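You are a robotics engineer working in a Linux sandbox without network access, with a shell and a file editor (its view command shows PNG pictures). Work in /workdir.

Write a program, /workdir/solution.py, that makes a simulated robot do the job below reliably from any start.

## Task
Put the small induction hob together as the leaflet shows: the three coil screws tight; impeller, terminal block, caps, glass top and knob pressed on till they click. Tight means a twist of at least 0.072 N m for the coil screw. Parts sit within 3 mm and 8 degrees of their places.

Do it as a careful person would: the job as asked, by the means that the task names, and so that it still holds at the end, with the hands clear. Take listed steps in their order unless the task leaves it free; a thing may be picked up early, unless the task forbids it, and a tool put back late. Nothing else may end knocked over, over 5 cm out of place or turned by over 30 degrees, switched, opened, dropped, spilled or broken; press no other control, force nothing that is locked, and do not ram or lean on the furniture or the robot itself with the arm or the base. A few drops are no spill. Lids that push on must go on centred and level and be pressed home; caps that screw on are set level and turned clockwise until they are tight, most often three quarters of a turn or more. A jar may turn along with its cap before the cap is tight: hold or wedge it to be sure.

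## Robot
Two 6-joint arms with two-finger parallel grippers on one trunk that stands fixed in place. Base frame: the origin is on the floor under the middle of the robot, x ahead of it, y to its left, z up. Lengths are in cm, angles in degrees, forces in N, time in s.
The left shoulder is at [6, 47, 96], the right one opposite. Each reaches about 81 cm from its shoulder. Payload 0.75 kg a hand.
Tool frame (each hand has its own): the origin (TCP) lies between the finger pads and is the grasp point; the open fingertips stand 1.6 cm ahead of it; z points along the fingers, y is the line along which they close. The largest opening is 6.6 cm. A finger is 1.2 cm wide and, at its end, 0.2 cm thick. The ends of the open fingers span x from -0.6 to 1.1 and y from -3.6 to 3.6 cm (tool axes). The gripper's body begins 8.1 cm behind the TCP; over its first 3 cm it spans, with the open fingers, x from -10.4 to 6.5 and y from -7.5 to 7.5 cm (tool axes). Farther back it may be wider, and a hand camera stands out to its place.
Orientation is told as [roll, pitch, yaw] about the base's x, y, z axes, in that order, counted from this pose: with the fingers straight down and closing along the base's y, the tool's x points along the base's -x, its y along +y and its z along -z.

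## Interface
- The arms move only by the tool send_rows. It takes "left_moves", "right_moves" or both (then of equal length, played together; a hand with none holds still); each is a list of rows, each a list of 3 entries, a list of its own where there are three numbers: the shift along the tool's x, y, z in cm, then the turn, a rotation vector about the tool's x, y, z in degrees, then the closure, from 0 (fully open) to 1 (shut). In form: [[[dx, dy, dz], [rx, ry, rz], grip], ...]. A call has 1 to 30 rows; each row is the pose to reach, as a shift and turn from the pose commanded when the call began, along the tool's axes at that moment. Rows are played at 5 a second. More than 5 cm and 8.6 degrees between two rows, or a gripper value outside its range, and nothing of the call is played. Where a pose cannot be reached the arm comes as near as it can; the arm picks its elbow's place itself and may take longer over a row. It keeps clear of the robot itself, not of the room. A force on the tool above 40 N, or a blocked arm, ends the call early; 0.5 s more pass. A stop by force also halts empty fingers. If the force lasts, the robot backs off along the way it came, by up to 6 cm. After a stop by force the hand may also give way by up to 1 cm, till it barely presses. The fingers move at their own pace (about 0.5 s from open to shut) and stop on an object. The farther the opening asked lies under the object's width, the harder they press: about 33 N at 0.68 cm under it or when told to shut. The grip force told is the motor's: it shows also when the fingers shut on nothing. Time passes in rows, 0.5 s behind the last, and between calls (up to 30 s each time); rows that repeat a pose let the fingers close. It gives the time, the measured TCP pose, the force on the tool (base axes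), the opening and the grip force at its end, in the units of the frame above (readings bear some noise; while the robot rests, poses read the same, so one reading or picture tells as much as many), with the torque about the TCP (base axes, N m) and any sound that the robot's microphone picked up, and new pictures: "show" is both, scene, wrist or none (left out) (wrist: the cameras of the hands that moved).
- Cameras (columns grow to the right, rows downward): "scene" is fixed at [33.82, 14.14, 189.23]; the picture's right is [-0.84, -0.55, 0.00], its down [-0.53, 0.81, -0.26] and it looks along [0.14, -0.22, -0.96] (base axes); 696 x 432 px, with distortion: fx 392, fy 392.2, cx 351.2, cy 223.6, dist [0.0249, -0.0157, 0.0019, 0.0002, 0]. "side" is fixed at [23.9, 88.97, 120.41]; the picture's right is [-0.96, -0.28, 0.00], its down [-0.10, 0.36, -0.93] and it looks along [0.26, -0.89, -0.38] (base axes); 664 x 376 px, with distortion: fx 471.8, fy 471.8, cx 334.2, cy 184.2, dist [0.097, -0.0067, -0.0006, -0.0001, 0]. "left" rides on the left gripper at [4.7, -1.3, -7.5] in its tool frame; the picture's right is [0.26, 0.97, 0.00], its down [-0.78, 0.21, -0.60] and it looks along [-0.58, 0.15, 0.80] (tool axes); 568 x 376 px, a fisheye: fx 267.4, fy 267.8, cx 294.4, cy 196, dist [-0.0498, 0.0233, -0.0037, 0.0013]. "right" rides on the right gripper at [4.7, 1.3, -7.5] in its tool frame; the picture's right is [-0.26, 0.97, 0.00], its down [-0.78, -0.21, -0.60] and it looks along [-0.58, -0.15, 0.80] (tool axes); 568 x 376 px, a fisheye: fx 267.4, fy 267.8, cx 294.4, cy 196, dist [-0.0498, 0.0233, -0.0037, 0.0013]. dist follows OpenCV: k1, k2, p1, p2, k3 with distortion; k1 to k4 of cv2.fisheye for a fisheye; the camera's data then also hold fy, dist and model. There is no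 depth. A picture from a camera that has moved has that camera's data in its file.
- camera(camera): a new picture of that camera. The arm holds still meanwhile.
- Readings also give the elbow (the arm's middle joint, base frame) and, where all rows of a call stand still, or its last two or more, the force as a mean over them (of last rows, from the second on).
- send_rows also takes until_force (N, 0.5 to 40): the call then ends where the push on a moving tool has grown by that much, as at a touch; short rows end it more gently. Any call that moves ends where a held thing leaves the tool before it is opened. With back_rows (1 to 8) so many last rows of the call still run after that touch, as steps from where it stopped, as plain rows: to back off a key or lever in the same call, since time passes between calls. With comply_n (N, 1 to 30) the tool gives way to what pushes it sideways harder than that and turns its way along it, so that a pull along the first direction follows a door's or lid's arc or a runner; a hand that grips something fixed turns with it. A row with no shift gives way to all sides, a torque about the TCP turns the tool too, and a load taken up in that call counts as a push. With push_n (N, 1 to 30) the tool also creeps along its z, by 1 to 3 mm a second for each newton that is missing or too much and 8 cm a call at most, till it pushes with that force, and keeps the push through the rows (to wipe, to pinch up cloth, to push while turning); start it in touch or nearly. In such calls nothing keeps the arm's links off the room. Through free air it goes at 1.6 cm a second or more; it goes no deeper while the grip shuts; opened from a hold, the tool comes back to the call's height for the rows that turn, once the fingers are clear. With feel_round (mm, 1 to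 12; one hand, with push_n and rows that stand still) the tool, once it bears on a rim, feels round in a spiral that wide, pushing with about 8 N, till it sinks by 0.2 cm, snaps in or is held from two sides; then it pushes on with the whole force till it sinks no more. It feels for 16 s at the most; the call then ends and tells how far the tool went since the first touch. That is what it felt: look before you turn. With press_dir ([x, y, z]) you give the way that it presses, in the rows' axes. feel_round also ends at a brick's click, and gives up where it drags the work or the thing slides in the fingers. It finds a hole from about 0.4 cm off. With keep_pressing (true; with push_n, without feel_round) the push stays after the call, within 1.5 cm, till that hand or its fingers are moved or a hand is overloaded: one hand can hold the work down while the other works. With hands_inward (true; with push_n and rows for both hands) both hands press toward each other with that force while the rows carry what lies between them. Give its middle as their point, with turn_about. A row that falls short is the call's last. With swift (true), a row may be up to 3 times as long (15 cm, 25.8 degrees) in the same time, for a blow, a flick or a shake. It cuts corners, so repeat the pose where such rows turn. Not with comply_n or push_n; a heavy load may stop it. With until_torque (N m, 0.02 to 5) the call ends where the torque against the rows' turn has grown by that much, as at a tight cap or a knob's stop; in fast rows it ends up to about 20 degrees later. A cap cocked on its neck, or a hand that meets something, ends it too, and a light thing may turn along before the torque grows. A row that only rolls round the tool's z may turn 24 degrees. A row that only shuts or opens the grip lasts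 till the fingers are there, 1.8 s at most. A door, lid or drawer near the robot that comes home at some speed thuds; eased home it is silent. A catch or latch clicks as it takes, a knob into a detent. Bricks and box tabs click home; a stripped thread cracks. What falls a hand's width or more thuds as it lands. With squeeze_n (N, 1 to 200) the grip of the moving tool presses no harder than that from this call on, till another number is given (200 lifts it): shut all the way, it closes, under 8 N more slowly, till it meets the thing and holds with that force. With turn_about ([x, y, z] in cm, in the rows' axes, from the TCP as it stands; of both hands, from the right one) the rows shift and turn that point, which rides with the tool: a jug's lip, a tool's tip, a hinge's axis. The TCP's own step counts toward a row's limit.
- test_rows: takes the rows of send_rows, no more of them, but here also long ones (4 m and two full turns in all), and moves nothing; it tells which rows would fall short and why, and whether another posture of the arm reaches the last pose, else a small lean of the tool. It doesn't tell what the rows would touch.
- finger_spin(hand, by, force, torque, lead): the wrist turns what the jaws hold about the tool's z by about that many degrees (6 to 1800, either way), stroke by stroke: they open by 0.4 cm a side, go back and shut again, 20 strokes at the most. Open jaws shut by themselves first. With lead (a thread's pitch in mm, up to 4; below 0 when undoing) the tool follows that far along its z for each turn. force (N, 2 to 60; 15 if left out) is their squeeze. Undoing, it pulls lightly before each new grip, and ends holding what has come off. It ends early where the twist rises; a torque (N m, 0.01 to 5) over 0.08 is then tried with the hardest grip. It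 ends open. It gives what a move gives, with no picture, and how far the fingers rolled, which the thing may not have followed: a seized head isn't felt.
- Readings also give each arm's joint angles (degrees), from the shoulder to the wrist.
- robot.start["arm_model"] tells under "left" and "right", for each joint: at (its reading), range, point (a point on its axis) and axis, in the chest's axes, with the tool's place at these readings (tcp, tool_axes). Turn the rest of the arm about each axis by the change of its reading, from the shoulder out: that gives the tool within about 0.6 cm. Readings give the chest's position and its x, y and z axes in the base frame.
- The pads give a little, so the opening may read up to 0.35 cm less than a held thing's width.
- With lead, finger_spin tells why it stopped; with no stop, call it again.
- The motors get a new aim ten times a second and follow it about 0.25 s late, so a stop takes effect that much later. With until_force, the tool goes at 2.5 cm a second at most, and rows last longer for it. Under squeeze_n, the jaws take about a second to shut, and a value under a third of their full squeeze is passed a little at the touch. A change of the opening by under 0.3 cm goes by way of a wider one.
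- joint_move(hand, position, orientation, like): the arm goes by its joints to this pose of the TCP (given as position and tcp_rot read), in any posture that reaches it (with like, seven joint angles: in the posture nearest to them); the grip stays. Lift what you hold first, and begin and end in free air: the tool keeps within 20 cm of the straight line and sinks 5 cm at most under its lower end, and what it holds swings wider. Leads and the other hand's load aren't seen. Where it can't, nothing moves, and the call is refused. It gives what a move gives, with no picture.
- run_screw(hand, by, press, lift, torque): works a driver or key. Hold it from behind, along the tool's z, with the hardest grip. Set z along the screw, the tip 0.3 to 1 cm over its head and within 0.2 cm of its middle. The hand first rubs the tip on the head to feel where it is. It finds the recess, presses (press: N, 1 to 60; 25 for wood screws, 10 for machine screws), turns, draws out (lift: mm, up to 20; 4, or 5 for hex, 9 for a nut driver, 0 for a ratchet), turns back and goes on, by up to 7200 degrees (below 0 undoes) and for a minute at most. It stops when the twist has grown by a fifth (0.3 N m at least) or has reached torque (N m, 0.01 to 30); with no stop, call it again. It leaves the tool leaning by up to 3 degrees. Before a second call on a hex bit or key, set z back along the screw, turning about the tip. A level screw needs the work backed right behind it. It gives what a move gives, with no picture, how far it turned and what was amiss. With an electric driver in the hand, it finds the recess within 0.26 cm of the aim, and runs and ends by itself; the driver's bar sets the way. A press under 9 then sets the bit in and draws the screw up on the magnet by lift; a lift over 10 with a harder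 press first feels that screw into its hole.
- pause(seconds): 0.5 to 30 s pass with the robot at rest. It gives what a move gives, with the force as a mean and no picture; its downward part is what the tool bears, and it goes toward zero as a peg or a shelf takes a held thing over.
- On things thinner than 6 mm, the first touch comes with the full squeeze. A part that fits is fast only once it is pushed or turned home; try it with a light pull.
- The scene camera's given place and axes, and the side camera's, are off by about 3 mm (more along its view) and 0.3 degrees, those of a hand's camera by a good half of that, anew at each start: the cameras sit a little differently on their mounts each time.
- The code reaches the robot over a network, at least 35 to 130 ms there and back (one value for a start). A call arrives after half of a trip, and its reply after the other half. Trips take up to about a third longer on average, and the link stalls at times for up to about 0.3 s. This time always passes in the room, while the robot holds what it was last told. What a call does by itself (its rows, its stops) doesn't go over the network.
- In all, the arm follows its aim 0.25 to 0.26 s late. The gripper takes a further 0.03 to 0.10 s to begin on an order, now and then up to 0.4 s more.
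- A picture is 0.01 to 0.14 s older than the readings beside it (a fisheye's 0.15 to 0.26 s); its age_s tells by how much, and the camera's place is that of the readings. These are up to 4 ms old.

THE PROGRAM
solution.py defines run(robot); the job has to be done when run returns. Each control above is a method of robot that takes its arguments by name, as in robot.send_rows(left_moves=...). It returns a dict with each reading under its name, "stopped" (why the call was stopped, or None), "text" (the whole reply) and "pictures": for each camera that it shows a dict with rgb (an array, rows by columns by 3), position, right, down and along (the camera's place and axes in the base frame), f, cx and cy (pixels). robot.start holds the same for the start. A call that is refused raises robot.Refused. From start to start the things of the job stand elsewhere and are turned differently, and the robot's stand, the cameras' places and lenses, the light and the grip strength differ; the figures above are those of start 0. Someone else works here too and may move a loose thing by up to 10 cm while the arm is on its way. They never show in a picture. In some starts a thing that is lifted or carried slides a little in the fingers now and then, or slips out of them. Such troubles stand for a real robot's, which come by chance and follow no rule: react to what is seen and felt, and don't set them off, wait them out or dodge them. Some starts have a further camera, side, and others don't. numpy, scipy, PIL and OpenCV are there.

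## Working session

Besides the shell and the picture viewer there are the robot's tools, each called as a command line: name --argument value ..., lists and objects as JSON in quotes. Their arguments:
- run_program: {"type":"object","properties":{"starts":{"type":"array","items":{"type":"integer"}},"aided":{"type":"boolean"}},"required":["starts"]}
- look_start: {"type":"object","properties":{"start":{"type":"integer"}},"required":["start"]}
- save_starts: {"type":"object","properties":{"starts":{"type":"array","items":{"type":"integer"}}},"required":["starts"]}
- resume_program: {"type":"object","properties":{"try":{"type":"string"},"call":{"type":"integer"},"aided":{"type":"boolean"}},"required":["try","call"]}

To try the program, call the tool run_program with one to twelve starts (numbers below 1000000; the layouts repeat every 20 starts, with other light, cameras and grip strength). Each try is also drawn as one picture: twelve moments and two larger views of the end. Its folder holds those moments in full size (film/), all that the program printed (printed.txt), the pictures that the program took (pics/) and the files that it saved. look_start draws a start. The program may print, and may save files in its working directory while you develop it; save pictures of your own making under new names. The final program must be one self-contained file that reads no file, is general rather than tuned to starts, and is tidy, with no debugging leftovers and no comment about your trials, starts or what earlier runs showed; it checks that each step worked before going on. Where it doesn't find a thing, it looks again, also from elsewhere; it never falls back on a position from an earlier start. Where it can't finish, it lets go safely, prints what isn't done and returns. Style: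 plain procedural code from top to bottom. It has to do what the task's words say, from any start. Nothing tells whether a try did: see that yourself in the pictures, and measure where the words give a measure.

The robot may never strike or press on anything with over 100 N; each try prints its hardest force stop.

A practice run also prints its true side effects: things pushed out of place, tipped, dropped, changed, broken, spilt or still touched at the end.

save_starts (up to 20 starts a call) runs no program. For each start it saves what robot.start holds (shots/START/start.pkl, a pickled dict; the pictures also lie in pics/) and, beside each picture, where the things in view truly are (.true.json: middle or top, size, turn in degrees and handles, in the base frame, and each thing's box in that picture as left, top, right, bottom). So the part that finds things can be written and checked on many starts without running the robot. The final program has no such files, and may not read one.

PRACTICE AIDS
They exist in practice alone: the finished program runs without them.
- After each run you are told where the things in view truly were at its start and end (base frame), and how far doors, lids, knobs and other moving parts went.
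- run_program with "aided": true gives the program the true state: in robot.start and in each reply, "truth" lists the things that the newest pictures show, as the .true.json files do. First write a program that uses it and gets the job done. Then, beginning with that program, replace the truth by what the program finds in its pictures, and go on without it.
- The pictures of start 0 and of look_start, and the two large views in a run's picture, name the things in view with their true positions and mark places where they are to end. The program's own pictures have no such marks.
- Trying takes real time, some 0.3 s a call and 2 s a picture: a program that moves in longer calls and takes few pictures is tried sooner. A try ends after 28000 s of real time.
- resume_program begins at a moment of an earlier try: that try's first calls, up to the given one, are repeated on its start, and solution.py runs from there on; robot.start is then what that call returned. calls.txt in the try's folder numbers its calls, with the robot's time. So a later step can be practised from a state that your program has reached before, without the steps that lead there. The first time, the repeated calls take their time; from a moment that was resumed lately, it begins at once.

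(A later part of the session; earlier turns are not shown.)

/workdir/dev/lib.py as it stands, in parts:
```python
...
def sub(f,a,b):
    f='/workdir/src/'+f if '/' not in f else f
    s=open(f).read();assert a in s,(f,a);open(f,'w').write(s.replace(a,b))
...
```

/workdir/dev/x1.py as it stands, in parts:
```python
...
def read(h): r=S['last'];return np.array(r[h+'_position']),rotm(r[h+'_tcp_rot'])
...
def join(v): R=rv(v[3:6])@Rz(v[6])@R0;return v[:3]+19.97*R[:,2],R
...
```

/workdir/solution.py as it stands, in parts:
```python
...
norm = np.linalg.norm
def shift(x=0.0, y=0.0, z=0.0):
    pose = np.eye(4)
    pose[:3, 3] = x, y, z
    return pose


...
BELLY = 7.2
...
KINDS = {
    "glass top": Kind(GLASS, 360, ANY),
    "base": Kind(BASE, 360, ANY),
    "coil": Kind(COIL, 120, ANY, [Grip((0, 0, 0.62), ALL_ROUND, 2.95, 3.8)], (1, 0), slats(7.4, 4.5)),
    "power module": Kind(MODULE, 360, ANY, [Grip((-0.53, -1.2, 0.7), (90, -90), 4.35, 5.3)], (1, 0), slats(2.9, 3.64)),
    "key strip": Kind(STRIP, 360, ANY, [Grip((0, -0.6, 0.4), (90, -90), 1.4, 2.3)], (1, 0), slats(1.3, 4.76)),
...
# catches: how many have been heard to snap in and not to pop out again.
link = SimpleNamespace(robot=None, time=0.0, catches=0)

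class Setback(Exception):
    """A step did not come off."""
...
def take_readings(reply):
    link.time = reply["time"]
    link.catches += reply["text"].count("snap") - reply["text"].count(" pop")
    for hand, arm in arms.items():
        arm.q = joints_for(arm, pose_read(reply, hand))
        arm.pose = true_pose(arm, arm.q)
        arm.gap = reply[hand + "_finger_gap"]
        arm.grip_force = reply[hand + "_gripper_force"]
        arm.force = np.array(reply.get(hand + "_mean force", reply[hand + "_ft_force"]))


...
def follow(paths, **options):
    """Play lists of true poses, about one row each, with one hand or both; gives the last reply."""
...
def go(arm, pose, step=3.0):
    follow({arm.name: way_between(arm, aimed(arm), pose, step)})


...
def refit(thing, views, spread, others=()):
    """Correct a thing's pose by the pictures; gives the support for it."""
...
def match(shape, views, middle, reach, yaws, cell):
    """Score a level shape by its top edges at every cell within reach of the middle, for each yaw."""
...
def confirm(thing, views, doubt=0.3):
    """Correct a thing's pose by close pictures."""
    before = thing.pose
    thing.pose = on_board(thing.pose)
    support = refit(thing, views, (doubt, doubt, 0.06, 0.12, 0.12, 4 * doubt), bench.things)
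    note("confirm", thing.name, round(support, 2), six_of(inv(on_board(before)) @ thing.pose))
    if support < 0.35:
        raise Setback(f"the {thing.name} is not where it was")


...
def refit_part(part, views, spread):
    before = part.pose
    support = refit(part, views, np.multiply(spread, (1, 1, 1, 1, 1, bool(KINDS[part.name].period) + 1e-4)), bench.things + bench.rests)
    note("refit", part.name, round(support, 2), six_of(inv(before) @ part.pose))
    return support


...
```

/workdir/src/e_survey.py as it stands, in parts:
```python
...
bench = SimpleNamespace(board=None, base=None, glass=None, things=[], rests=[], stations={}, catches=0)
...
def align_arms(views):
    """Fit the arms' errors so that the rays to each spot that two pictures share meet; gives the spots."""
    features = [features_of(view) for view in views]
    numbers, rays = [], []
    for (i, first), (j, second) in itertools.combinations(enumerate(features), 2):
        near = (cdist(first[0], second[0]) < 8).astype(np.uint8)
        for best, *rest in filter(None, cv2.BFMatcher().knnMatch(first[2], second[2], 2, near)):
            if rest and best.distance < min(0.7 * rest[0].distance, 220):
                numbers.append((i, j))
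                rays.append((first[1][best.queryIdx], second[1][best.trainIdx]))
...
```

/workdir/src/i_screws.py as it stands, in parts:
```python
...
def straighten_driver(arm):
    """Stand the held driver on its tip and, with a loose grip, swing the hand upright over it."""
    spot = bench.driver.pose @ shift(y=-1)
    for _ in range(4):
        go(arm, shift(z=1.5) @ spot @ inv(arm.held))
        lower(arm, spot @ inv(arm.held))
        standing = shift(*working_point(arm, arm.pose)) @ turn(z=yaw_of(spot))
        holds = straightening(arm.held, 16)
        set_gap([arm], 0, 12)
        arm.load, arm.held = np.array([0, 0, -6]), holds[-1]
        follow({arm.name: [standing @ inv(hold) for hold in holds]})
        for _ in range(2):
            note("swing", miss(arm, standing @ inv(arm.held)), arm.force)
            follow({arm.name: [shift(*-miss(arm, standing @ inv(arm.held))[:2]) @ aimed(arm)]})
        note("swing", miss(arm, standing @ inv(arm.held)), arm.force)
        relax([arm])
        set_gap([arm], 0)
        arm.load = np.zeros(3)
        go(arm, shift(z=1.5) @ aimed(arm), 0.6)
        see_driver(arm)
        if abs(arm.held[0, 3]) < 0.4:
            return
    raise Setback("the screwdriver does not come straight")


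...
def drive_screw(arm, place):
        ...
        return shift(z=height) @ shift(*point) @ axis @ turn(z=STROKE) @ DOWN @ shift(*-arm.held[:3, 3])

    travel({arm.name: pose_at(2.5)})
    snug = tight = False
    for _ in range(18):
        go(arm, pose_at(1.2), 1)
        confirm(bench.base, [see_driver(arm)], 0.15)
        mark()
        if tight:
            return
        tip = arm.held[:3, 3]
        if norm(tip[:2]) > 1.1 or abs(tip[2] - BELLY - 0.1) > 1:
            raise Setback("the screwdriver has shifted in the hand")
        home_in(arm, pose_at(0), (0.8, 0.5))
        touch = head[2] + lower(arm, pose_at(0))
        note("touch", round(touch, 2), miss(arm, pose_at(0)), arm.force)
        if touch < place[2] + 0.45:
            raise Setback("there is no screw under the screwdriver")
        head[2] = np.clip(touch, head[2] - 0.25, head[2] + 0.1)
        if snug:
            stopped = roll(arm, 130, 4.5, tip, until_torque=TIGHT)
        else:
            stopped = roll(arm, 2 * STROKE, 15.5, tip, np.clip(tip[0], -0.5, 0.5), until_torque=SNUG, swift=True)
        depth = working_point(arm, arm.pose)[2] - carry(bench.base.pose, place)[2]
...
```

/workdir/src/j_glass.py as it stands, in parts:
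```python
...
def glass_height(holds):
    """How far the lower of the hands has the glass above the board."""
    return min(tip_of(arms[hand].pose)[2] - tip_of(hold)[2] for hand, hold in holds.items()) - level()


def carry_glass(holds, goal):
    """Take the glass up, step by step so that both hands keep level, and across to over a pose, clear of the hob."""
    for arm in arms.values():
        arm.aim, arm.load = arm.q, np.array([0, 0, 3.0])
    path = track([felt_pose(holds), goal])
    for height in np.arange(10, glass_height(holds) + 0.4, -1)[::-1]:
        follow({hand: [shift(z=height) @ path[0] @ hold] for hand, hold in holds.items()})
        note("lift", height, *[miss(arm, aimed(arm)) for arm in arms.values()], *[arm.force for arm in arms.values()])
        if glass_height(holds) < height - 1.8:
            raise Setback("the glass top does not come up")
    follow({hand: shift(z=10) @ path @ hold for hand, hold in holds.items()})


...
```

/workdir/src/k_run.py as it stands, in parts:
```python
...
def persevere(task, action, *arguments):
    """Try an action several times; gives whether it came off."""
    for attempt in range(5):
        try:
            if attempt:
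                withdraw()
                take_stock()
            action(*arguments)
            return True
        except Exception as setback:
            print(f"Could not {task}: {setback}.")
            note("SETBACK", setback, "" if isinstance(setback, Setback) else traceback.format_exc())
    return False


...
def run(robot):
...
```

```bash
cd /workdir && cp -r src /tmp/src066 && python - <<'E'
exec(open('/workdir/dev/lib.py').read())
import inspect
print(inspect.signature(sub))
E
grep -n "def sub" -A4 dev/lib.py; cat src/a_math.py src/b_solids.py src/b2_kit.py
```

```text
(f, a, b)
25:def sub(f,a,b):
26-    f='/workdir/src/'+f if '/' not in f else f
27-    s=open(f).read();assert a in s,(f,a);open(f,'w').write(s.replace(a,b))
28-def found(st='18'):
29-    L=load('016_start'+st);E,T=pickle.load(open(f'/workdir/dev/data/found{st}.pkl','rb'))
import functools
import itertools
from collections import namedtuple
from types import SimpleNamespace

import cv2
import numpy as np
from scipy.optimize import least_squares
from scipy.spatial.distance import cdist
from scipy.spatial.transform import Rotation

# ----------------------------------------------------------------------------
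# Poses (4 x 4 matrices; centimetres and degrees throughout)
# ----------------------------------------------------------------------------

inv = np.linalg.inv
norm = np.linalg.norm


def shift(x=0.0, y=0.0, z=0.0):
    pose = np.eye(4)
    pose[:3, 3] = x, y, z
    return pose


def turn(x=0.0, y=0.0, z=0.0):
    """Rotation by a rotation vector."""
    pose = np.eye(4)
    pose[:3, :3] = cv2.Rodrigues(np.radians([x, y, z]))[0]
    return pose


def nudge(six):
    """Pose from a shift and a rotation vector."""
    pose = turn(*six[3:])
    pose[:3, 3] = six[:3]
    return pose


def six_of(pose):
    """Shift and rotation vector of a pose."""
    return np.r_[pose[:3, 3], Rotation.from_matrix(pose[:3, :3]).as_rotvec(degrees=True)]


def carry(pose, points):
    return np.asarray(points, float) @ pose[:3, :3].T + pose[:3, 3]


def wrap(angle, period=360.0):
    return (angle + period / 2) % period - period / 2


def bearing(vector):
    return np.degrees(np.arctan2(vector[1], vector[0]))


def yaw_of(pose):
    return np.degrees(np.arctan2(pose[1, 0] - pose[0, 1], pose[0, 0] + pose[1, 1]))


def tilt_of(pose):
    return np.degrees(np.arccos(np.clip(pose[2, 2], -1, 1)))


def polar(radius, angle):
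    return radius * np.array([np.cos(np.radians(angle)), np.sin(np.radians(angle))])


# ----------------------------------------------------------------------------
# Shapes: upright prisms with rounded corners
# ----------------------------------------------------------------------------

# use: which edges show (t top, b bottom, s sides, r a rounded rim) and whether it hides what is behind it (o)
Solid = namedtuple("Solid", "x y hx hy corner z0 z1 yaw use")


def block(x, y, hx, hy, z0, z1, use="tbso", corner=0.0, yaw=0.0):
    return Solid(x, y, hx, hy, corner, z0, z1, yaw, use)


def drum(x, y, radius, z0, z1, use="tbso"):
    return Solid(x, y, radius, radius, radius, z0, z1, 0.0, use)


def circle(x, y, radius, z):
    return drum(x, y, radius, z, z, "t")


def moved(shape, x, y, z):
    return [solid._replace(x=solid.x + x, y=solid.y + y, z0=solid.z0 + z, z1=solid.z1 + z) for solid in shape]


def spacing(solid):
    return min(max((solid.hx + solid.hy) / 18, 0.07), 0.6)


@functools.cache
def outline(solid):
    """Points round a solid's plan, in order, and their outward normals."""
    step = spacing(solid)
    points, normals = [], []
    for side in range(4):
        out, along = polar(1, 90 * side), polar(1, 90 * side + 90)
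        depth, half = (solid.hy, solid.hx) if side % 2 else (solid.hx, solid.hy)
        flat = half - solid.corner
        count = int(round(2 * flat / step))
        for i in range(count):
            points.append(out * depth + along * flat * ((2 * i + 1) / count - 1))
            normals.append(out)
        count = int(round(solid.corner * np.pi / 2 / step))
        for i in range(count):
            normals.append(polar(1, 90 * (side + (i + 0.5) / count)))
            points.append(out * (depth - solid.corner) + along * flat + normals[-1] * solid.corner)
    spin = turn(z=solid.yaw)[:2, :2]
    return np.array(points) @ spin.T + (solid.x, solid.y), np.array(normals) @ spin.T


def edges_of(shape, eye):
    """Edges that face the eye, as rows of a point and the stretch of edge round it."""
    rows = []
    for solid in shape:
        if solid.use == "o":
            continue
        points, normals = outline(solid)
        facing = ((eye[:2] - points) * normals).sum(1) > 0
        along = normals[:, ::-1] * (-1, 1) * spacing(solid)
        for letter, z, whole in (("t", solid.z1, eye[2] > solid.z1), ("b", solid.z0, eye[2] < solid.z0)):
            if letter in solid.use:
                rows.append(np.insert(np.c_[points, along], [2, 4], [z, 0], axis=1)[facing | whole])
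        if "r" in solid.use:
            out, up = polar(0.12, bearing((((eye[:2] - points) * normals).sum(1), eye[2] - solid.z1)) + np.where(facing, 90, -90))
            rows.append(np.c_[points + out[:, None] * normals, solid.z1 + up, along, 0 * up])
        if "s" in solid.use:
            heights = np.arange(solid.z0 + 0.07, solid.z1 - 0.03, 0.1)
            rows.append(np.reshape([[x, y, z, 0, 0, 0.1] for x, y in flanks(solid, eye) for z in heights], (-1, 6)))
    return np.vstack(rows)


def flanks(solid, eye):
    """The two places where the line of sight grazes a solid's plan."""
    spin = turn(z=solid.yaw)[:2, :2]
    local = (eye[:2] - (solid.x, solid.y)) @ spin
    inner = np.array([solid.hx, solid.hy]) - solid.corner
    if norm(np.maximum(abs(local) - inner, 0)) < solid.corner + 0.2:
        return []
    centres = inner * np.array([[1, 1], [1, -1], [-1, 1], [-1, -1]])
    middle = bearing(-local)
    angles = wrap(bearing((centres - local).T) - middle)
    spread = np.degrees(np.arcsin(solid.corner / norm(centres - local, axis=1)))
    places = []
    for sign in (1, -1):
        i = np.argmax(sign * angles + spread)
        places.append(centres[i] + polar(solid.corner, middle + angles[i] + sign * (spread[i] + 90)))
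    return np.array(places) @ spin.T + (solid.x, solid.y)


def hidden_by(shape, points, eye, grow):
    """Which of the points the shape, grown by a margin, hides from the eye."""
    hidden = np.zeros(len(points), bool)
    for solid in shape:
        if "o" not in solid.use:
            continue
        to_solid = turn(z=-solid.yaw) @ shift(-solid.x, -solid.y, -(solid.z0 + solid.z1) / 2)
        start = carry(to_solid, points)
        way = carry(to_solid, eye) - start + 1e-9
        half = np.maximum(np.array([solid.hx, solid.hy, (solid.z1 - solid.z0) / 2]) + grow, 0.01)
        if solid.corner < solid.hx:
            half[:2] -= 0.3 * solid.corner
        a, b = (-half - start) / way, (half - start) / way
        enter, leave = np.minimum(a, b).max(1), np.maximum(a, b).min(1)
        if solid.corner == solid.hx == solid.hy:
            length = (way[:, :2] ** 2).sum(1)
            middle = -(start[:, :2] * way[:, :2]).sum(1) / length
            chord = np.sqrt(np.maximum(middle ** 2 - ((start[:, :2] ** 2).sum(1) - half[0] ** 2) / length, 0))
            enter, leave = np.maximum(enter, middle - chord), np.minimum(leave, middle + chord)
        hidden |= np.maximum(enter, 0) < np.minimum(leave, 1)
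    return hidden


def distance_to(shape, points):
    """Distance of points from a shape, below zero inside it."""
    nearest = np.full(points.shape[:-1], np.inf)
    for solid in shape:
        if "o" in solid.use:
            local = carry(turn(z=-solid.yaw) @ shift(-solid.x, -solid.y, -(solid.z0 + solid.z1) / 2), points)
            x, y, z = np.moveaxis(abs(local), -1, 0)
            plan = corner_distance(x - solid.hx + solid.corner, y - solid.hy + solid.corner) - solid.corner
            nearest = np.minimum(nearest, corner_distance(plan, z - (solid.z1 - solid.z0) / 2))
    return nearest


def corner_distance(a, b):
    return np.hypot(np.maximum(a, 0), np.maximum(b, 0)) + np.minimum(np.maximum(a, b), 0)


# ----------------------------------------------------------------------------
# The kit: each shape stands on its own origin, the way it sits in the hob
# ----------------------------------------------------------------------------

COIL_MIDDLE = np.array([2.5, 0.0])
FAN_MIDDLE = (9.2, -7.5)
STRIP_X, SHAFT_Y, STUD_YS = -11.8, -4.8, (5.5, 2.9)
COIL_ANGLES = (0, 120, 240)
COIL_POSTS = [COIL_MIDDLE + polar(8, angle) for angle in COIL_ANGLES]
MODULE_PEGS = [(8.0, -1.9), (2.4, 9.5)]
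STRIP_PEGS = [(STRIP_X, 7.7), (STRIP_X, -7.7)]
HANDLE_X = 0.9
WALL = SimpleNamespace(x=14.38, y=11.88, top=4.8, bottom=0.9, floor=1.2)

BOARD = [block(0, 0, 19, 45, -1.2, 0, "to")]
BASE = [
    block(0, 0, WALL.x, WALL.y, WALL.bottom, WALL.top - 0.2, "r", 1.0),
    block(0, 0, WALL.x, WALL.y, WALL.bottom, WALL.floor, "o"),
    *[block(side * WALL.x, 0, 0.12, 12, WALL.bottom, WALL.top - 0.2, "o") for side in (1, -1)],
    *[block(0, side * WALL.y, 14.5, 0.12, WALL.bottom, WALL.top - 0.2, "o") for side in (1, -1)],
    *[circle(*FAN_MIDDLE, radius, WALL.floor) for radius in (1.5, 1.78, 2.13, 2.41, 2.78, 3.05)],
    *[drum(*post, 0.66, WALL.floor, 3.6) for post in COIL_POSTS],
    *[circle(*post, 0.21, 3.6) for post in COIL_POSTS],
    *[block(*(post + polar(0.98, angle + side)), 0.5, 0.06, 3.4, 4.0, "to", yaw=angle)
      for post, angle in zip(COIL_POSTS, COIL_ANGLES) for side in (90, -90)],
    *[block(2.5, -7.5 + side * 2.9, 0.5, 0.43, WALL.floor, 2.35) for side in (1, -1)],
    *[drum(x, y, 0.2, 1.2, 1.9, "so") for x, y in ((12.2, -4.5), (6.2, -10.5), (12.2, 8.1), (12.2, 5.9))],
    *[drum(x, y, 0.6, WALL.floor, 1.45, "to") for x, y in MODULE_PEGS],
    *[drum(10.4 - x, y, 0.5, WALL.floor, 1.45, "to") for x, y in MODULE_PEGS],
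    *[drum(x, y, 0.6, WALL.floor, 3.95) for x, y in STRIP_PEGS],
    *[drum(*peg, 0.23, z, z + 0.7, "s") for pegs, z in ((MODULE_PEGS, 1.5), (STRIP_PEGS, 3.95)) for peg in pegs],
    block(STRIP_X, 0, 0.6, 5.5, WALL.floor, 3.95),
]
GLASS = [
    block(0, 0, 14.4, 12, 0.65, 2.55, "tbo", 1.2),
    *[block(HANDLE_X, side * 12.8, 2.47, 0.75, 1.2, 2.3, "to", 0.3) for side in (1, -1)],
    circle(*COIL_MIDDLE, 7.25, 2.55), circle(*COIL_MIDDLE, 7.0, 2.55), *[circle(STRIP_X, y, 0.9, 2.55) for y in STUD_YS],
    circle(STRIP_X, SHAFT_Y, 0.48, 2.55), block(STRIP_X, -0.6, 0.95, 1.68, 2.55, 2.55, "t"),
]
DRIVER = [block(0, 1.7, 1.7, 1.7, 0, 1.6, "to", 0.8), block(0, -0.8, 1.35, 0.7, 0, 2.2, "to", 0.2),
          block(0, -3.7, 0.25, 2.2, 0, 0.75, "to"), block(0, 1, 1.0, 2.0, 0, 3.3, "o")]
UPRIGHT_DRIVER = [
    drum(0, 0, 0.26, 0.05, 1.35, "bso"), drum(0, 0, 0.25, 1.35, 4.5, "so"), block(0, 0, 1.35, 1.3, 4.47, 5.5, "tbs", 1.05),
    block(0, 0, 1.68, 1.64, 6.9, 8.67, "ts", 1.25), drum(0, 0, 1.3, 4.47, 6.4, "o"), drum(0, 0, 1.62, 6.6, 9.0, "o"),
]
LYING = shift(0, -5.9, 0.42) @ turn(x=-82)
BELLY = 7.2
TERMINAL = [block(0, 0, 0.8, 1.8, 0, 1.2), block(0, 0, 0.7, 0.48, 1.2, 1.65),
            circle(0, 1.1, 0.24, 1.2), circle(0, -1.1, 0.24, 1.2)]
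FAN_FRAME = [
    block(0, 0, 3.5, 3.5, 0, 0.3, "tbo", 0.4), drum(0, 0, 1.1, 0.3, 0.7), drum(0, 0, 3.3, 0.3, 1.65, "ts"),
    circle(0, 0, 3.03, 1.65), drum(0, 0, 0.2, 0.7, 1.6, "o"), circle(3, 3, 0.25, 0.3), circle(-3, -3, 0.25, 0.3),
    *[block(*polar(3.16, angle), 0.14, 0.85, 0.3, 1.65, "o", yaw=angle) for angle in range(0, 360, 30)],
]
BAFFLE = [block(0, 0, 0.15, 3, 0, 2.3)]
IMPELLER = [drum(0, 0, 1.2, 0.85, 1.3, "to"), drum(0, 0, 2.8, 0.1, 0.85, "o")]
STRIP = [
    block(0, 0, 1.6, 8.5, 0, 0.16, "to"), block(0, -0.6, 0.72, 1.46, 0.16, 1.38), block(0, SHAFT_Y, 0.69, 0.7, 0.16, 0.73),
    drum(0, SHAFT_Y, 0.29, 0.73, 3.8, "so"), *[drum(0, y, 0.38, 0.16, 0.6, "so") for y in STUD_YS],
    circle(0, 7.7, 0.24, 0.16), circle(0, -7.7, 0.24, 0.16),
]
MODULE = [
    block(0, 0, 3.6, 6.5, 0, 0.16, "to"), block(-0.53, -1.2, 2.15, 1.7, 0.16, 1.87),
    block(-1.43, -5, 1.6, 0.7, 0.16, 1.7), block(2.38, 4.4, 0.6, 1.4, 0.16, 1.55), drum(-0.43, 3, 1.28, 0.16, 1.0, "o"),
    circle(2.8, -5.7, 0.24, 0.16), circle(-2.8, 5.7, 0.24, 0.16),
]
CAP = [drum(0, 0, 0.6, 0, 1.08)]
SPRING = [drum(0, 0, 0.55, 0, 1.65)]
COIL = [
    drum(0, 0, 6.7, 0, 0.5, "tbo"), circle(0, 0, 2.3, 0.5), drum(0, 0, 1.5, 0.5, 1.2, "to"), circle(0, 0, 0.85, 1.2),
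    *[block(*polar(7.7, angle), 1.2, 0.7, 0, 0.4, "tbo", yaw=angle) for angle in COIL_ANGLES],
    *[circle(*polar(8, angle), 0.24, 0.4) for angle in COIL_ANGLES],
    *[block(*polar(4.5, angle), 2.3, 0.28, 0.5, 0.8, "to", yaw=angle) for angle in range(0, 360, 60)],
]
SCREW = [circle(0, 0, 0.3, 1.17), drum(0, 0, 0.37, 0.95, 1.1, "b"), drum(0, 0, 0.38, 0.7, 0.95, "o"), drum(0, 0, 0.25, 0, 0.7, "bso")]
HOLDER = [drum(0, 0, 0.79, 0.12, 1.5), circle(0, 0, 0.39, 1.48)]
SENSOR = [drum(0, 0, 0.7, 1.28, 1.4, "to"), drum(0, 0, 0.8, 0.82, 1.28), drum(0, 0, 0.35, 0, 0.82, "o")]
KNOB = [drum(0, 0, 1.45, 0, 1.5)]

# Weights on the logarithms of red, green and blue that tell a part's colour from the board's.
PALE, RED, WARM, ANY = (-5, 0, 5), (3, -3, 0), (3, 0, -3), None

# tip: where the fingertips go; yaws: the ways that the hand may face (None: the part may be turned at will);
# width and opening: of the jaws; lean: how far the hand may lean.
Grip = namedtuple("Grip", "tip yaws width opening lean", defaults=(35,))
ALL_ROUND = range(0, 360, 15)

# period: the turn after which it looks the same (0: round); feet: heights at which it may stand;
# rest: what it is laid out on.
Kind = namedtuple("Kind", "shape period tint grips feet rest", defaults=((), (0,), ()))


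def slats(half_length, offset):
    return [block(0, side * offset, half_length, 0.25, -1, 0, "o") for side in (1, -1)]


# In the order in which they are looked for.
KINDS = {
    "glass top": Kind(GLASS, 360, ANY),
    "base": Kind(BASE, 360, ANY),
    "coil": Kind(COIL, 120, ANY, [Grip((0, 0, 0.62), ALL_ROUND, 2.95, 3.8)], (1, 0), slats(7.4, 4.5)),
    "power module": Kind(MODULE, 360, ANY, [Grip((-0.53, -1.2, 0.7), (90, -90), 4.35, 5.3)], (1, 0), slats(2.9, 3.64)),
    "key strip": Kind(STRIP, 360, ANY, [Grip((0, -0.6, 0.4), (90, -90), 1.4, 2.3)], (1, 0), slats(1.3, 4.76)),
    "fan frame": Kind(FAN_FRAME, 180, WARM, [Grip((*polar(3.13, angle), 0.55), (angle + 90, angle - 90), 0.25, 1.4)
                                             for angle in range(0, 360, 30)]),
    "screwdriver": Kind(DRIVER, 360, ANY, [Grip((0, 1.3, 0.6), (90, -90), 3.35, 4.6), Grip((0, -3, 0.35), (90, -90), 0.45, 1.4)]),
    "knob": Kind(KNOB, 0, PALE, [Grip((0, 0, 0.4), ALL_ROUND, 2.85, 3.8)]),
    "impeller": Kind(IMPELLER, 0, PALE, [Grip((0, 0, 0.9), None, 2.3, 3.2)]),
    "terminal block": Kind(TERMINAL, 180, WARM, [Grip((0, 0, 0.35), (0, 180), 3.55, 4.5), Grip((0, 0, 0.35), (90, -90), 1.55, 2.4)]),
    "air baffle": Kind(BAFFLE, 180, PALE, [Grip((0, 0, 1.1), (90, -90), 0.2, 1.4)], rest=[block(0, 0, 0.9, 3.8, 0, 0.8, "o")]),
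    "sensor holder": Kind(HOLDER, 0, PALE, [Grip((0, 0, 0.85), None, 1.5, 2.4)]),
    "heat sensor": Kind(SENSOR, 0, PALE, [Grip((0, 0, 0.98), None, 1.45, 2.4)], (0.1,), [block(0, 0, 1.1, 1.1, -0.1, 0.8, "o")]),
    "cap": Kind(CAP, 0, RED, [Grip((0, 0, 0.3), None, 1.1, 1.9)]),
    "spring": Kind(SPRING, 0, PALE, [Grip((0, 0, 0.6), None, 1.1, 1.9)]),
    "screw": Kind(SCREW, 0, PALE, [Grip((0, 0, 0.8), None, 0.8, 1.5, 14)], rest=[block(0, 0, 1, 1.5, 0, 0.5, "o")]),
}
COUNTS = {"cap": 4, "spring": 2, "screw": 3}

# The leaflet's steps inside the base: the part, its seat, and how it is made fast.
STEPS = [
    ("terminal block", (12.2, 7, WALL.floor), "click"),
    ("fan frame", (*FAN_MIDDLE, WALL.floor), "set"),
    ("air baffle", (2.5, -7.5, WALL.floor), "set"),
    ("impeller", (*FAN_MIDDLE, WALL.floor + 0.8), "click"),
    ("power module", (5.2, 3.8, 1.47), "set"),
    ("key strip", (STRIP_X, 0, 3.95), "set"),
    *[("cap", (*peg, 4.11), "click") for peg in STRIP_PEGS],
    *[("cap", (*peg, 1.63), "click") for peg in MODULE_PEGS],
    *[("spring", (STRIP_X, y, 4.11), "set") for y in STUD_YS],
    ("coil", (*COIL_MIDDLE, 3.6), "set"),
    *[("screw", (*COIL_POSTS[number], 3.5), "set") for number in (1, 0, 2)],
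    *[("screwdriver", (*COIL_POSTS[number], 3.1), "drive") for number in (0, 2, 1)],
    ("sensor holder", (*COIL_MIDDLE, 4.0), "set"),
    ("heat sensor", (*COIL_MIDDLE, 4.65), "set"),
]
```

```bash
cd /workdir && cat src/d_vision.py
```

```text
# ----------------------------------------------------------------------------
# Pictures: cameras, edges, and fitting shapes to them
# ----------------------------------------------------------------------------

# Sections of a finger in the tool's frame: z, least and most x, least and most y beyond the opening.
FINGER = np.array([[1.58, -0.36, 0.83, 0, 0.28], [-3.0, -2.05, 1.87, 0.4, 2.15], [-3.6, -2.3, 2.0, 0.5, 2.6],
                   [-4.5, -2.65, 2.7, 0.55, 2.7], [-5.3, -2.9, 2.7, 0.55, 2.7], [-6.0, -3.0, 2.0, 0.55, 2.7]])

# How far each error of an arm may lie off: its joints, its stand, the camera's place and turn.
ERROR_SPREAD = np.array([0.7, 0.6, 0.5, 2.3, 1.7, 2.6, 0.5, 0.3, 0.25] + [0.17] * 3 + [0.2] * 3)

# How far a thing may lie off, in shift and turn: one that stands on the board, and one that has fallen half off its slats.
FLAT = np.array([0.3, 0.3, 0.02, 0.01, 0.01, 3])
ASKEW = np.array([0.3, 0.3, 0.3, 4, 4, 3])


def finger_sections(gap, heights):
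    """Corner points of both fingers, by side, height and corner."""
    bounds = [np.interp(-heights, -FINGER[:, 0], column) for column in FINGER.T[1:]]
    corners = np.array([[x, gap / 2 + y, heights] for x in bounds[:2] for y in bounds[2:]]).transpose(2, 0, 1)
    return np.array([corners, corners * (1, -1, 1)])


def given_pose(picture):
    pose = shift(*picture["position"])
    pose[:3, :3] = Rotation.from_matrix(np.transpose([picture[key] for key in ("right", "down", "along")])).as_matrix()
    return pose


def place_view(view):
    """Set a hand camera's pose by its arm's readings and errors."""
    errors = view.arm.errors
    view.tool.pose = true_pose(view.arm, view.q)
    view.pose = view.tool.pose @ shift(*errors[9:12]) @ view.arm.mount @ turn(*errors[12:])


def project(view, points):
    lens, k = view.lens, view.lens["dist"]
    x, y, z = np.moveaxis(carry(inv(view.pose), points), -1, 0)
    if lens["model"] == "fisheye":
        radius = np.hypot(x, y) + 1e-9
        angle = np.arctan2(radius, z)
        scale = angle * np.polyval([*k[::-1], 1], angle * angle) / radius
        u, v = x * scale, y * scale
    else:
        x, y = x / z, y / z
        square = x * x + y * y
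        scale = np.polyval([k[4], k[1], k[0], 1], np.minimum(square, 2))
        u = x * scale + 2 * k[2] * x * y + k[3] * (square + 2 * x * x)
        v = y * scale + 2 * k[3] * x * y + k[2] * (square + 2 * y * y)
    return np.stack([lens["f"] * u + lens["cx"], lens["fy"] * v + lens["cy"]], -1)


def sample(image, pixels, method=cv2.INTER_LINEAR):
    return cv2.remap(image, pixels.astype(np.float32), None, method)


def mask_view(view):
    """Mark the pixels that show neither the picture's rim nor the fingers."""
    rows, columns = np.indices(view.image.shape[:2])
    free = np.ones(rows.shape, np.uint8)
    if view.arm:
        free[np.hypot(columns - view.lens["cx"], rows - view.lens["cy"]) > 1.02 * view.lens["f"]] = 0
        for finger in project(view, carry(view.tool.pose, finger_sections(view.gap + 0.2, np.linspace(1.8, -8, 21)))):
            for pair in zip(finger, finger[1:]):
                cv2.fillConvexPoly(free, cv2.convexHull(np.vstack(pair).round().astype(np.int32)), 0)
    view.free = cv2.erode(free, np.ones((5, 5)), borderValue=0).astype(np.float32)


def view_of(picture, arm=None):
    image = cv2.GaussianBlur(np.asarray(picture["rgb"], np.float32) / 128, (0, 0), 0.6)
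    view = SimpleNamespace(lens=picture, image=image, arm=arm, pose=given_pose(picture))
    if arm:
        view.q, view.gap, view.tool = arm.q, arm.gap, SimpleNamespace()
        place_view(view)
    mask_view(view)
    return view


def slopes_of(view):
    return cv2.Scharr(view.image, -1, 1, 0, scale=1 / 32), cv2.Scharr(view.image, -1, 0, 1, scale=1 / 32)


def ridges_of(view):
    """The picture's edges: their doubled direction, as two numbers whose size is about 1 on a clear edge."""
    a, b = slopes_of(view)
    ridges = [layer @ np.ones(3, np.float32) for layer in (a * a - b * b, 2 * a * b)]
    weight = view.free / (cv2.dilate(cv2.magnitude(*ridges), np.ones((3, 3))) + 0.025 ** 2)
    return cv2.merge([layer * weight for layer in ridges])


def look(arm=None):
    """A new picture from a hand's camera or, with no arm, from the scene camera."""
    if arm:
        return view_of(stay(arm, show="wrist")["pictures"][arm.name], arm)
    return view_of(link.robot.camera(camera="scene")["pictures"]["scene"])


def sighting(view, thing, others=()):
    """A view, a thing, and those of its edges that the view should show."""
    eye = carry(inv(thing.pose), view.pose[:3, 3])
    edges = edges_of(thing.shape, eye)
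    edges = edges[sample(view.free, project(view, carry(thing.pose, edges[None, :, :3])))[0] > 0.9]
    edges = edges[~hidden_by(thing.shape, edges[:, :3], eye, -0.03)]
    for other in others:
        if other is not thing:
            to_other = inv(other.pose) @ thing.pose
            edges = edges[~hidden_by(other.shape, carry(to_other, edges[:, :3]), carry(to_other, eye), -0.03)]
    return view, thing, edges


def finger_sighting(view):
    """The edges of the open fingers, which tell how the camera sits on the hand."""
    edges = []
    for side in (1, -1):
        inner = view.gap / 2 + 0.105
        for start, end, count in (((0.76, inner + 0.03, 1.87), (1.825, inner + 1.86, -3.03), 25),
                                  ((-0.29, inner, 1.87), (-1.205, inner, -3.03), 25),
                                  ((-0.1, inner, 1.87), (0.76, inner, 1.87), 7)):
            start, end = np.array([start, end]) * (1, side, 1)
            edges += [[*(start + share * (end - start)), *(end - start) / count] for share in np.linspace(0.04, 0.8, count)]
    return view, view.tool, np.array(edges)


def edge_motion(view, thing, edges):
    """For each edge point: its pixel, how that moves per nudge of the thing, the way across the edge, and a weight."""
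    points = edges[:, None, :3]
    pixels = project(view, carry(thing.pose, points + 1e-3 * np.eye(4, 3)))
    per_shift = (pixels[:, :3] - pixels[:, 3:]) * 1e3
    along = np.einsum("nij,ni->nj", per_shift, edges[:, 3:])
    length = norm(along, axis=1) + 1e-9
    per_turn = np.radians(np.cross(points, per_shift.swapaxes(1, 2))).swapaxes(1, 2)
    return pixels[:, 3], np.hstack([per_shift, per_turn]), along[:, ::-1] * (1, -1) / length[:, None], np.minimum(length / 4, 1)


def edge_offsets(view, thing, edges, width):
    """For each edge point: pixels moved per nudge of the thing, pixels to the picture's edge, support, weight."""
    pixels, per_nudge, across, weight = edge_motion(view, thing, edges)
    steps = np.arange(-round(2.5 * width + 1), round(2.5 * width + 1) + 0.1, 0.5)
    line = pixels[:, None] + steps[:, None] * across[:, None]
    by_column, by_row = (sample(slope, line, cv2.INTER_CUBIC) for slope in slopes_of(view))
    a, b = across.T[:, :, None, None]
    strength = ((by_column * a + by_row * b) ** 2).sum(-1)
    clean = np.maximum(strength - 3 * ((by_row * a - by_column * b) ** 2).sum(-1), 0)
    if thing is not getattr(view, "tool", None):
        clean *= sample(view.free, line)
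    before, here, after, clean = strength[:, :-2], strength[:, 1:-1], strength[:, 2:], clean[:, 1:-1]
    peak = (here > before) & (here >= after)
    place = steps[1:-1] + peak * 0.25 * (before - after) / np.minimum(before + after - 2 * here, -1e-12)
    share = peak * clean / (clean + 0.025 ** 2) * np.exp(-0.5 * (place / width) ** 2)
    support = np.minimum(share.sum(1), 1)
    share *= np.sqrt(clean)
    offset = (share * place).sum(1) / (share.sum(1) + 1e-12)
    return np.einsum("nij,nj->ni", per_nudge, across), offset, support, weight


def support_of(sightings):
    """The share of the expected edges that the pictures do show."""
    found = expected = 0.0
    for view, thing, edges in sightings:
        if len(edges):
            _, _, support, weight = edge_offsets(view, thing, edges, 1.2)
            found, expected = found + support @ weight, expected + weight.sum()
    return found / (expected + 1)


def rough_guess(sightings, nudges, stiffness):
    """The numbers that lay the edges best onto the pictures, by random trials that close in on the best ones."""
    terms, normal, total = [], 0.0, 1e-9
    for entry, per_number in zip(sightings, nudges.swapaxes(0, 1)):
        pixels, per_nudge, across, weight = edge_motion(*entry)
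        kept = np.diff(np.cumsum(weight).astype(int), prepend=-1) > 0
        motion = np.einsum("ki,nij->knj", per_number, per_nudge[kept]).reshape(len(stiffness), -1)
        terms.append((ridges_of(entry[0]), pixels[kept], motion, polar(1, 2 * bearing(across[kept].T)).T.ravel()))
        normal, total = normal + motion @ motion.T, total + kept.sum()
    chance = np.random.default_rng(0)
    best = np.zeros((20, len(stiffness)))
    for blur in (1e3, 3, 2, 1.2, 0.7):
        scatter = chance.multivariate_normal(0 * stiffness, inv(np.diag(stiffness) / 2 + normal / total / blur ** 2), (60, 20))
        guesses = np.vstack([best[:1], *(best + scatter)])
        merit = -0.5 * guesses ** 2 @ stiffness
        for ridges, pixels, motion, ways in terms:
            found = sample(ridges, pixels + (guesses @ motion).reshape(len(guesses), -1, 2))
            merit += found.reshape(len(guesses), -1) @ ways
        best = guesses[np.argsort(-merit)[:20]]
    return best[0]


def adjust(sightings, arrange, spread, widths=(1.5, 1.2, 1, 1), start=None):
    """Find the numbers, each near zero by its spread, for which arrange() lays the edges onto the pictures."""
    sightings = [entry for entry in sightings if len(entry[2])]
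    stiffness = np.asarray(spread, float) ** -2
    numbers = 0 * stiffness if start is None else start
    trials = []
    for change in 1e-4 * np.eye(len(numbers) + 1, len(numbers)):
        arrange(numbers + change)
        trials.append([inv(view.pose) @ thing.pose for view, thing, _ in sightings])
    trials = np.reshape(trials, (len(trials), -1, 4, 4))
    nudges = 1e4 * (inv(trials[-1]) @ trials[:-1])[..., [0, 1, 2, 2, 0, 1], [3, 3, 3, 1, 2, 0]]
    nudges[..., 3:] = np.degrees(nudges[..., 3:])
    if start is None:
        numbers = rough_guess(sightings, nudges, stiffness)
        arrange(numbers)
    for width in widths:
        normal, pull = np.diag(stiffness), -numbers * stiffness
        for i, entry in enumerate(sightings):
            per_nudge, offset, support, weight = edge_offsets(*entry, width)
            per_number = per_nudge @ nudges[:, i].T
            weight = weight * support / (support + 0.3) / (0.5 + width) ** 2
            normal += per_number.T @ (per_number * weight[:, None])
            pull += per_number.T @ (offset * weight)
        numbers += np.linalg.solve(normal, pull)
        arrange(numbers)
    return numbers


def refit(thing, views, spread, others=()):
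    """Correct a thing's pose by the pictures; gives the support for it."""
    start = thing.pose

    def arrange(numbers):
        thing.pose = start @ nudge(numbers)

    sightings = [sighting(view, thing, others) for view in views]
    adjust(sightings, arrange, spread)
    return support_of(sightings)


def grid_of(corner, counts, cell):
    """Points of a level grid."""
    return np.dstack([*np.indices(counts), np.zeros(counts)]) * cell + corner


def plan_view(views, grid, z):
    """What the views show at a level: edges (their doubled direction, as two numbers) and colour."""
    points = cv2.resize(grid, None, fx=0.25, fy=0.25) + (0, 0, z)
    fine = np.dstack(np.indices(grid.shape[:2])[::-1]).astype(np.float32) / 4 - 0.375
    total, weights, ones = np.zeros((5, *grid.shape[:2]), np.float32), 1e-3, np.ones(3, np.float32)
    for view in views:
        steepness = (view.pose[2, 3] - z) / norm(points - view.pose[:3, 3], axis=-1)
        pixels, weight = (cv2.remap(layer.astype(np.float32), fine, None, cv2.INTER_LINEAR, borderMode=cv2.BORDER_REPLICATE)
                          for layer in (project(view, points), steepness ** 4))
        weight *= sample(view.free, pixels)
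        colour = sample(view.image, pixels)
        smooth = cv2.GaussianBlur(colour, (0, 0), 0.7) / 32
        a, b = cv2.Scharr(smooth, -1, 0, 1), cv2.Scharr(smooth, -1, 1, 0)
        edge = np.array([(a * a - b * b) @ ones, (2 * a * b) @ ones])
        total[:2] += edge * (weight / (cv2.magnitude(*edge) + 0.08 ** 2))
        total[2:] += weight * cv2.split(colour)
        weights = weights + weight
    return total / weights


def match(shape, views, middle, reach, yaws, cell):
    """Score a level shape by its top edges at every cell within reach of the middle, for each yaw."""
    above = np.array([0.0, 0.0, 1e3])
    edges = edges_of([solid._replace(use=solid.use.replace("s", "")) for solid in shape], above)
    edges = edges[~hidden_by(shape, edges[:, :3], above, -0.03)]
    lengths = np.cumsum(norm(edges[:, 3:], axis=1))
    edges = edges[np.searchsorted(lengths, np.arange(0, lengths[-1], max(cell, lengths[-1] / 250)))]
    rim = int(norm(edges[:, :2], axis=1).max() / cell) + 2
    nx, ny = (np.ones(2) * reach / cell).astype(int)
    half = np.array([nx, ny]) + rim
    grid = grid_of((*(middle[:2] - half * cell), 0), 2 * half + 1, cell)
    levels = (edges[:, 2] / cell).round().astype(int)
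    plans = {level: plan_view(views, grid, middle[2] + level * cell) for level in set(levels)}
    scores = np.zeros((len(yaws), 2 * nx + 1, 2 * ny + 1), np.float32)
    for score, yaw in zip(scores, yaws):
        corners = (carry(turn(z=yaw), edges[:, :3])[:, :2] / cell).round().astype(int) + rim
        for (i, j), level, (a, b) in zip(corners, levels, polar(-1, 2 * (bearing(edges[:, 3:].T) + yaw)).T.tolist()):
            window = plans[level][:, i:i + 2 * nx + 1, j:j + 2 * ny + 1]
            score += a * window[0] + b * window[1]
    return scores / len(edges), grid[rim:-rim, rim:-rim] + (0, 0, middle[2])


def best_match(shape, views, middle, reach, yaws, cell):
    scores, places = match(shape, views, middle, reach, yaws, cell)
    k, i, j = np.unravel_index(scores.argmax(), scores.shape)
    return scores[k, i, j], shift(*places[i, j]) @ turn(z=yaws[k])
```

```bash
cd /workdir && python - <<'E'
exec(open('/workdir/dev/lib.py').read())
sub('j_glass.py','''    """Take the glass up, step by step so that both hands keep level, and across to over a pose, clear of the hob."""''','''    """Take the glass up, slowly so that both hands keep level, and across to over a pose, clear of the hob."""''')
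sub('j_glass.py','''    for height in np.arange(10, glass_height(holds) + 0.4, -1)[::-1]:
        follow({hand: [shift(z=height) @ path[0] @ hold] for hand, hold in holds.items()})
''','''    stages = np.linspace(glass_height(holds), 10, int(abs(10 - glass_height(holds))) + 2)
    for last, height in zip(stages, stages[1:]):
        follow({hand: [shift(z=z) @ path[0] @ hold for z in np.linspace(last, height, 5)[1:]] for hand, hold in holds.items()})
''')
sub('j_glass.py','height - 1.8:','height - 1.3:')
sub('i_screws.py','''        if tight:
            return
        tip = arm.held[:3, 3]
        if norm(tip[:2]) > 1.1 or abs(tip[2] - BELLY - 0.1) > 1:
            raise Setback("the screwdriver has shifted in the hand")
''','''        tip = arm.held[:3, 3]
        if tight and norm(tip[:2]) < 1.3:
            return
        if norm(tip[:2]) > 1.1 or abs(tip[2] - BELLY - 0.1) > 1:
            raise Setback("the screwdriver has shifted in the hand")
''')
sub('i_screws.py','''    for _ in range(4):
        go(arm, shift(z=1.5) @ spot''','''    for force in (6, 8, 10, 12):
        go(arm, shift(z=1.5) @ spot''')
sub('i_screws.py','np.array([0, 0, -6]), holds[-1]','np.array([0, 0, -force]), holds[-1]')
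sub('k_run.py','for attempt in range(5):','for attempt in range(8):')
sub('e_survey.py','share meet; gives the spots.','share meet; the spots tell the board\'s height.')
E
cat > final.py <<'E'
import re,subprocess,ast
subprocess.run(['./mk.sh'],cwd='/workdir',stdout=subprocess.DEVNULL)
s=open('/workdir/solution.py').read()
s=''.join(l for l in s.splitlines(True) if not re.match(r'\s+(note|mark|keep)\(',l))
def rep(a,b):
    global s
    assert s.count(a)==1,(a,s.count(a));s=s.replace(a,b)
rep('''    before = part.pose
    support = refit(part, views, np.multiply(spread, (1, 1, 1, 1, 1, bool(KINDS[part.name].period) + 1e-4)), bench.things + bench.rests)
    return support
''','''    """Correct a part's pose by pictures, leaving the turn of a round one alone; gives the support for it."""
    return refit(part, views, np.multiply(spread, (1, 1, 1, 1, 1, bool(KINDS[part.name].period) + 1e-4)), bench.things + bench.rests)
''')
rep('    before = thing.pose\n','')
rep('robot=None, time=0.0, ','robot=None, ')
rep('    link.time = reply["time"]\n','')
rep('        arm.grip_force = reply[hand + "_gripper_force"]\n','')
open('/workdir/solution.py','w').write(s.rstrip()+'\n');ast.parse(s)
print(len(s.splitlines()),'lines; longest',max(map(len,s.splitlines())))
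E
python final.py && python dev/names.py solution.py | grep -v "unused local"; grep -n "note\|traceback\|open(\|print(\|truth\|start [0-9]" solution.py; awk 'length>140' solution.py | wc -l
for f in runs/066_*/notes.txt; do grep -A1 "swing" $f | grep " driver " | sed 's/.*driver [0-9.]* \[ *//' | awk '{printf "%s ",$1}'; echo; done
```

```text
2272 lines; longest 151
unused globals []
attrs never set ['feet', 'lean', 'opening', 'period', 'tint', 'tip', 'width', 'yaws']
2247:            print(f"Could not {task}: {setback}.")
2272:    print("Not done: " + ", ".join(task[0] for task in tasks) + "." if tasks else "The hob is put together.")
4
-0.36 -0.17 -0.25 
-0.39 -0.32 -0.16 
-0.4 0.12 -0.37 -1.58 0.29 
-0.25 -0.24 -0.33 
-0.22 -0.27 -0.32 
-0.28 -0.14 -0.29 
-0.37 0.02 -1.78 0.15 -0.52 -0.03 
-0.27 -0.25 -0.23 
-0.31 -0.25 -0.22 -1.3 0.58 -0.02 
-0.46 -0.01 -0.33 -0.43 0.11 -0.29 -0.45 0.04 -0.38 -0.26 
-0.21 -0.16 -0.16 
-0.34 -0.29 4.48 4.31 3.78 3.69 0.09 -0.14 
```

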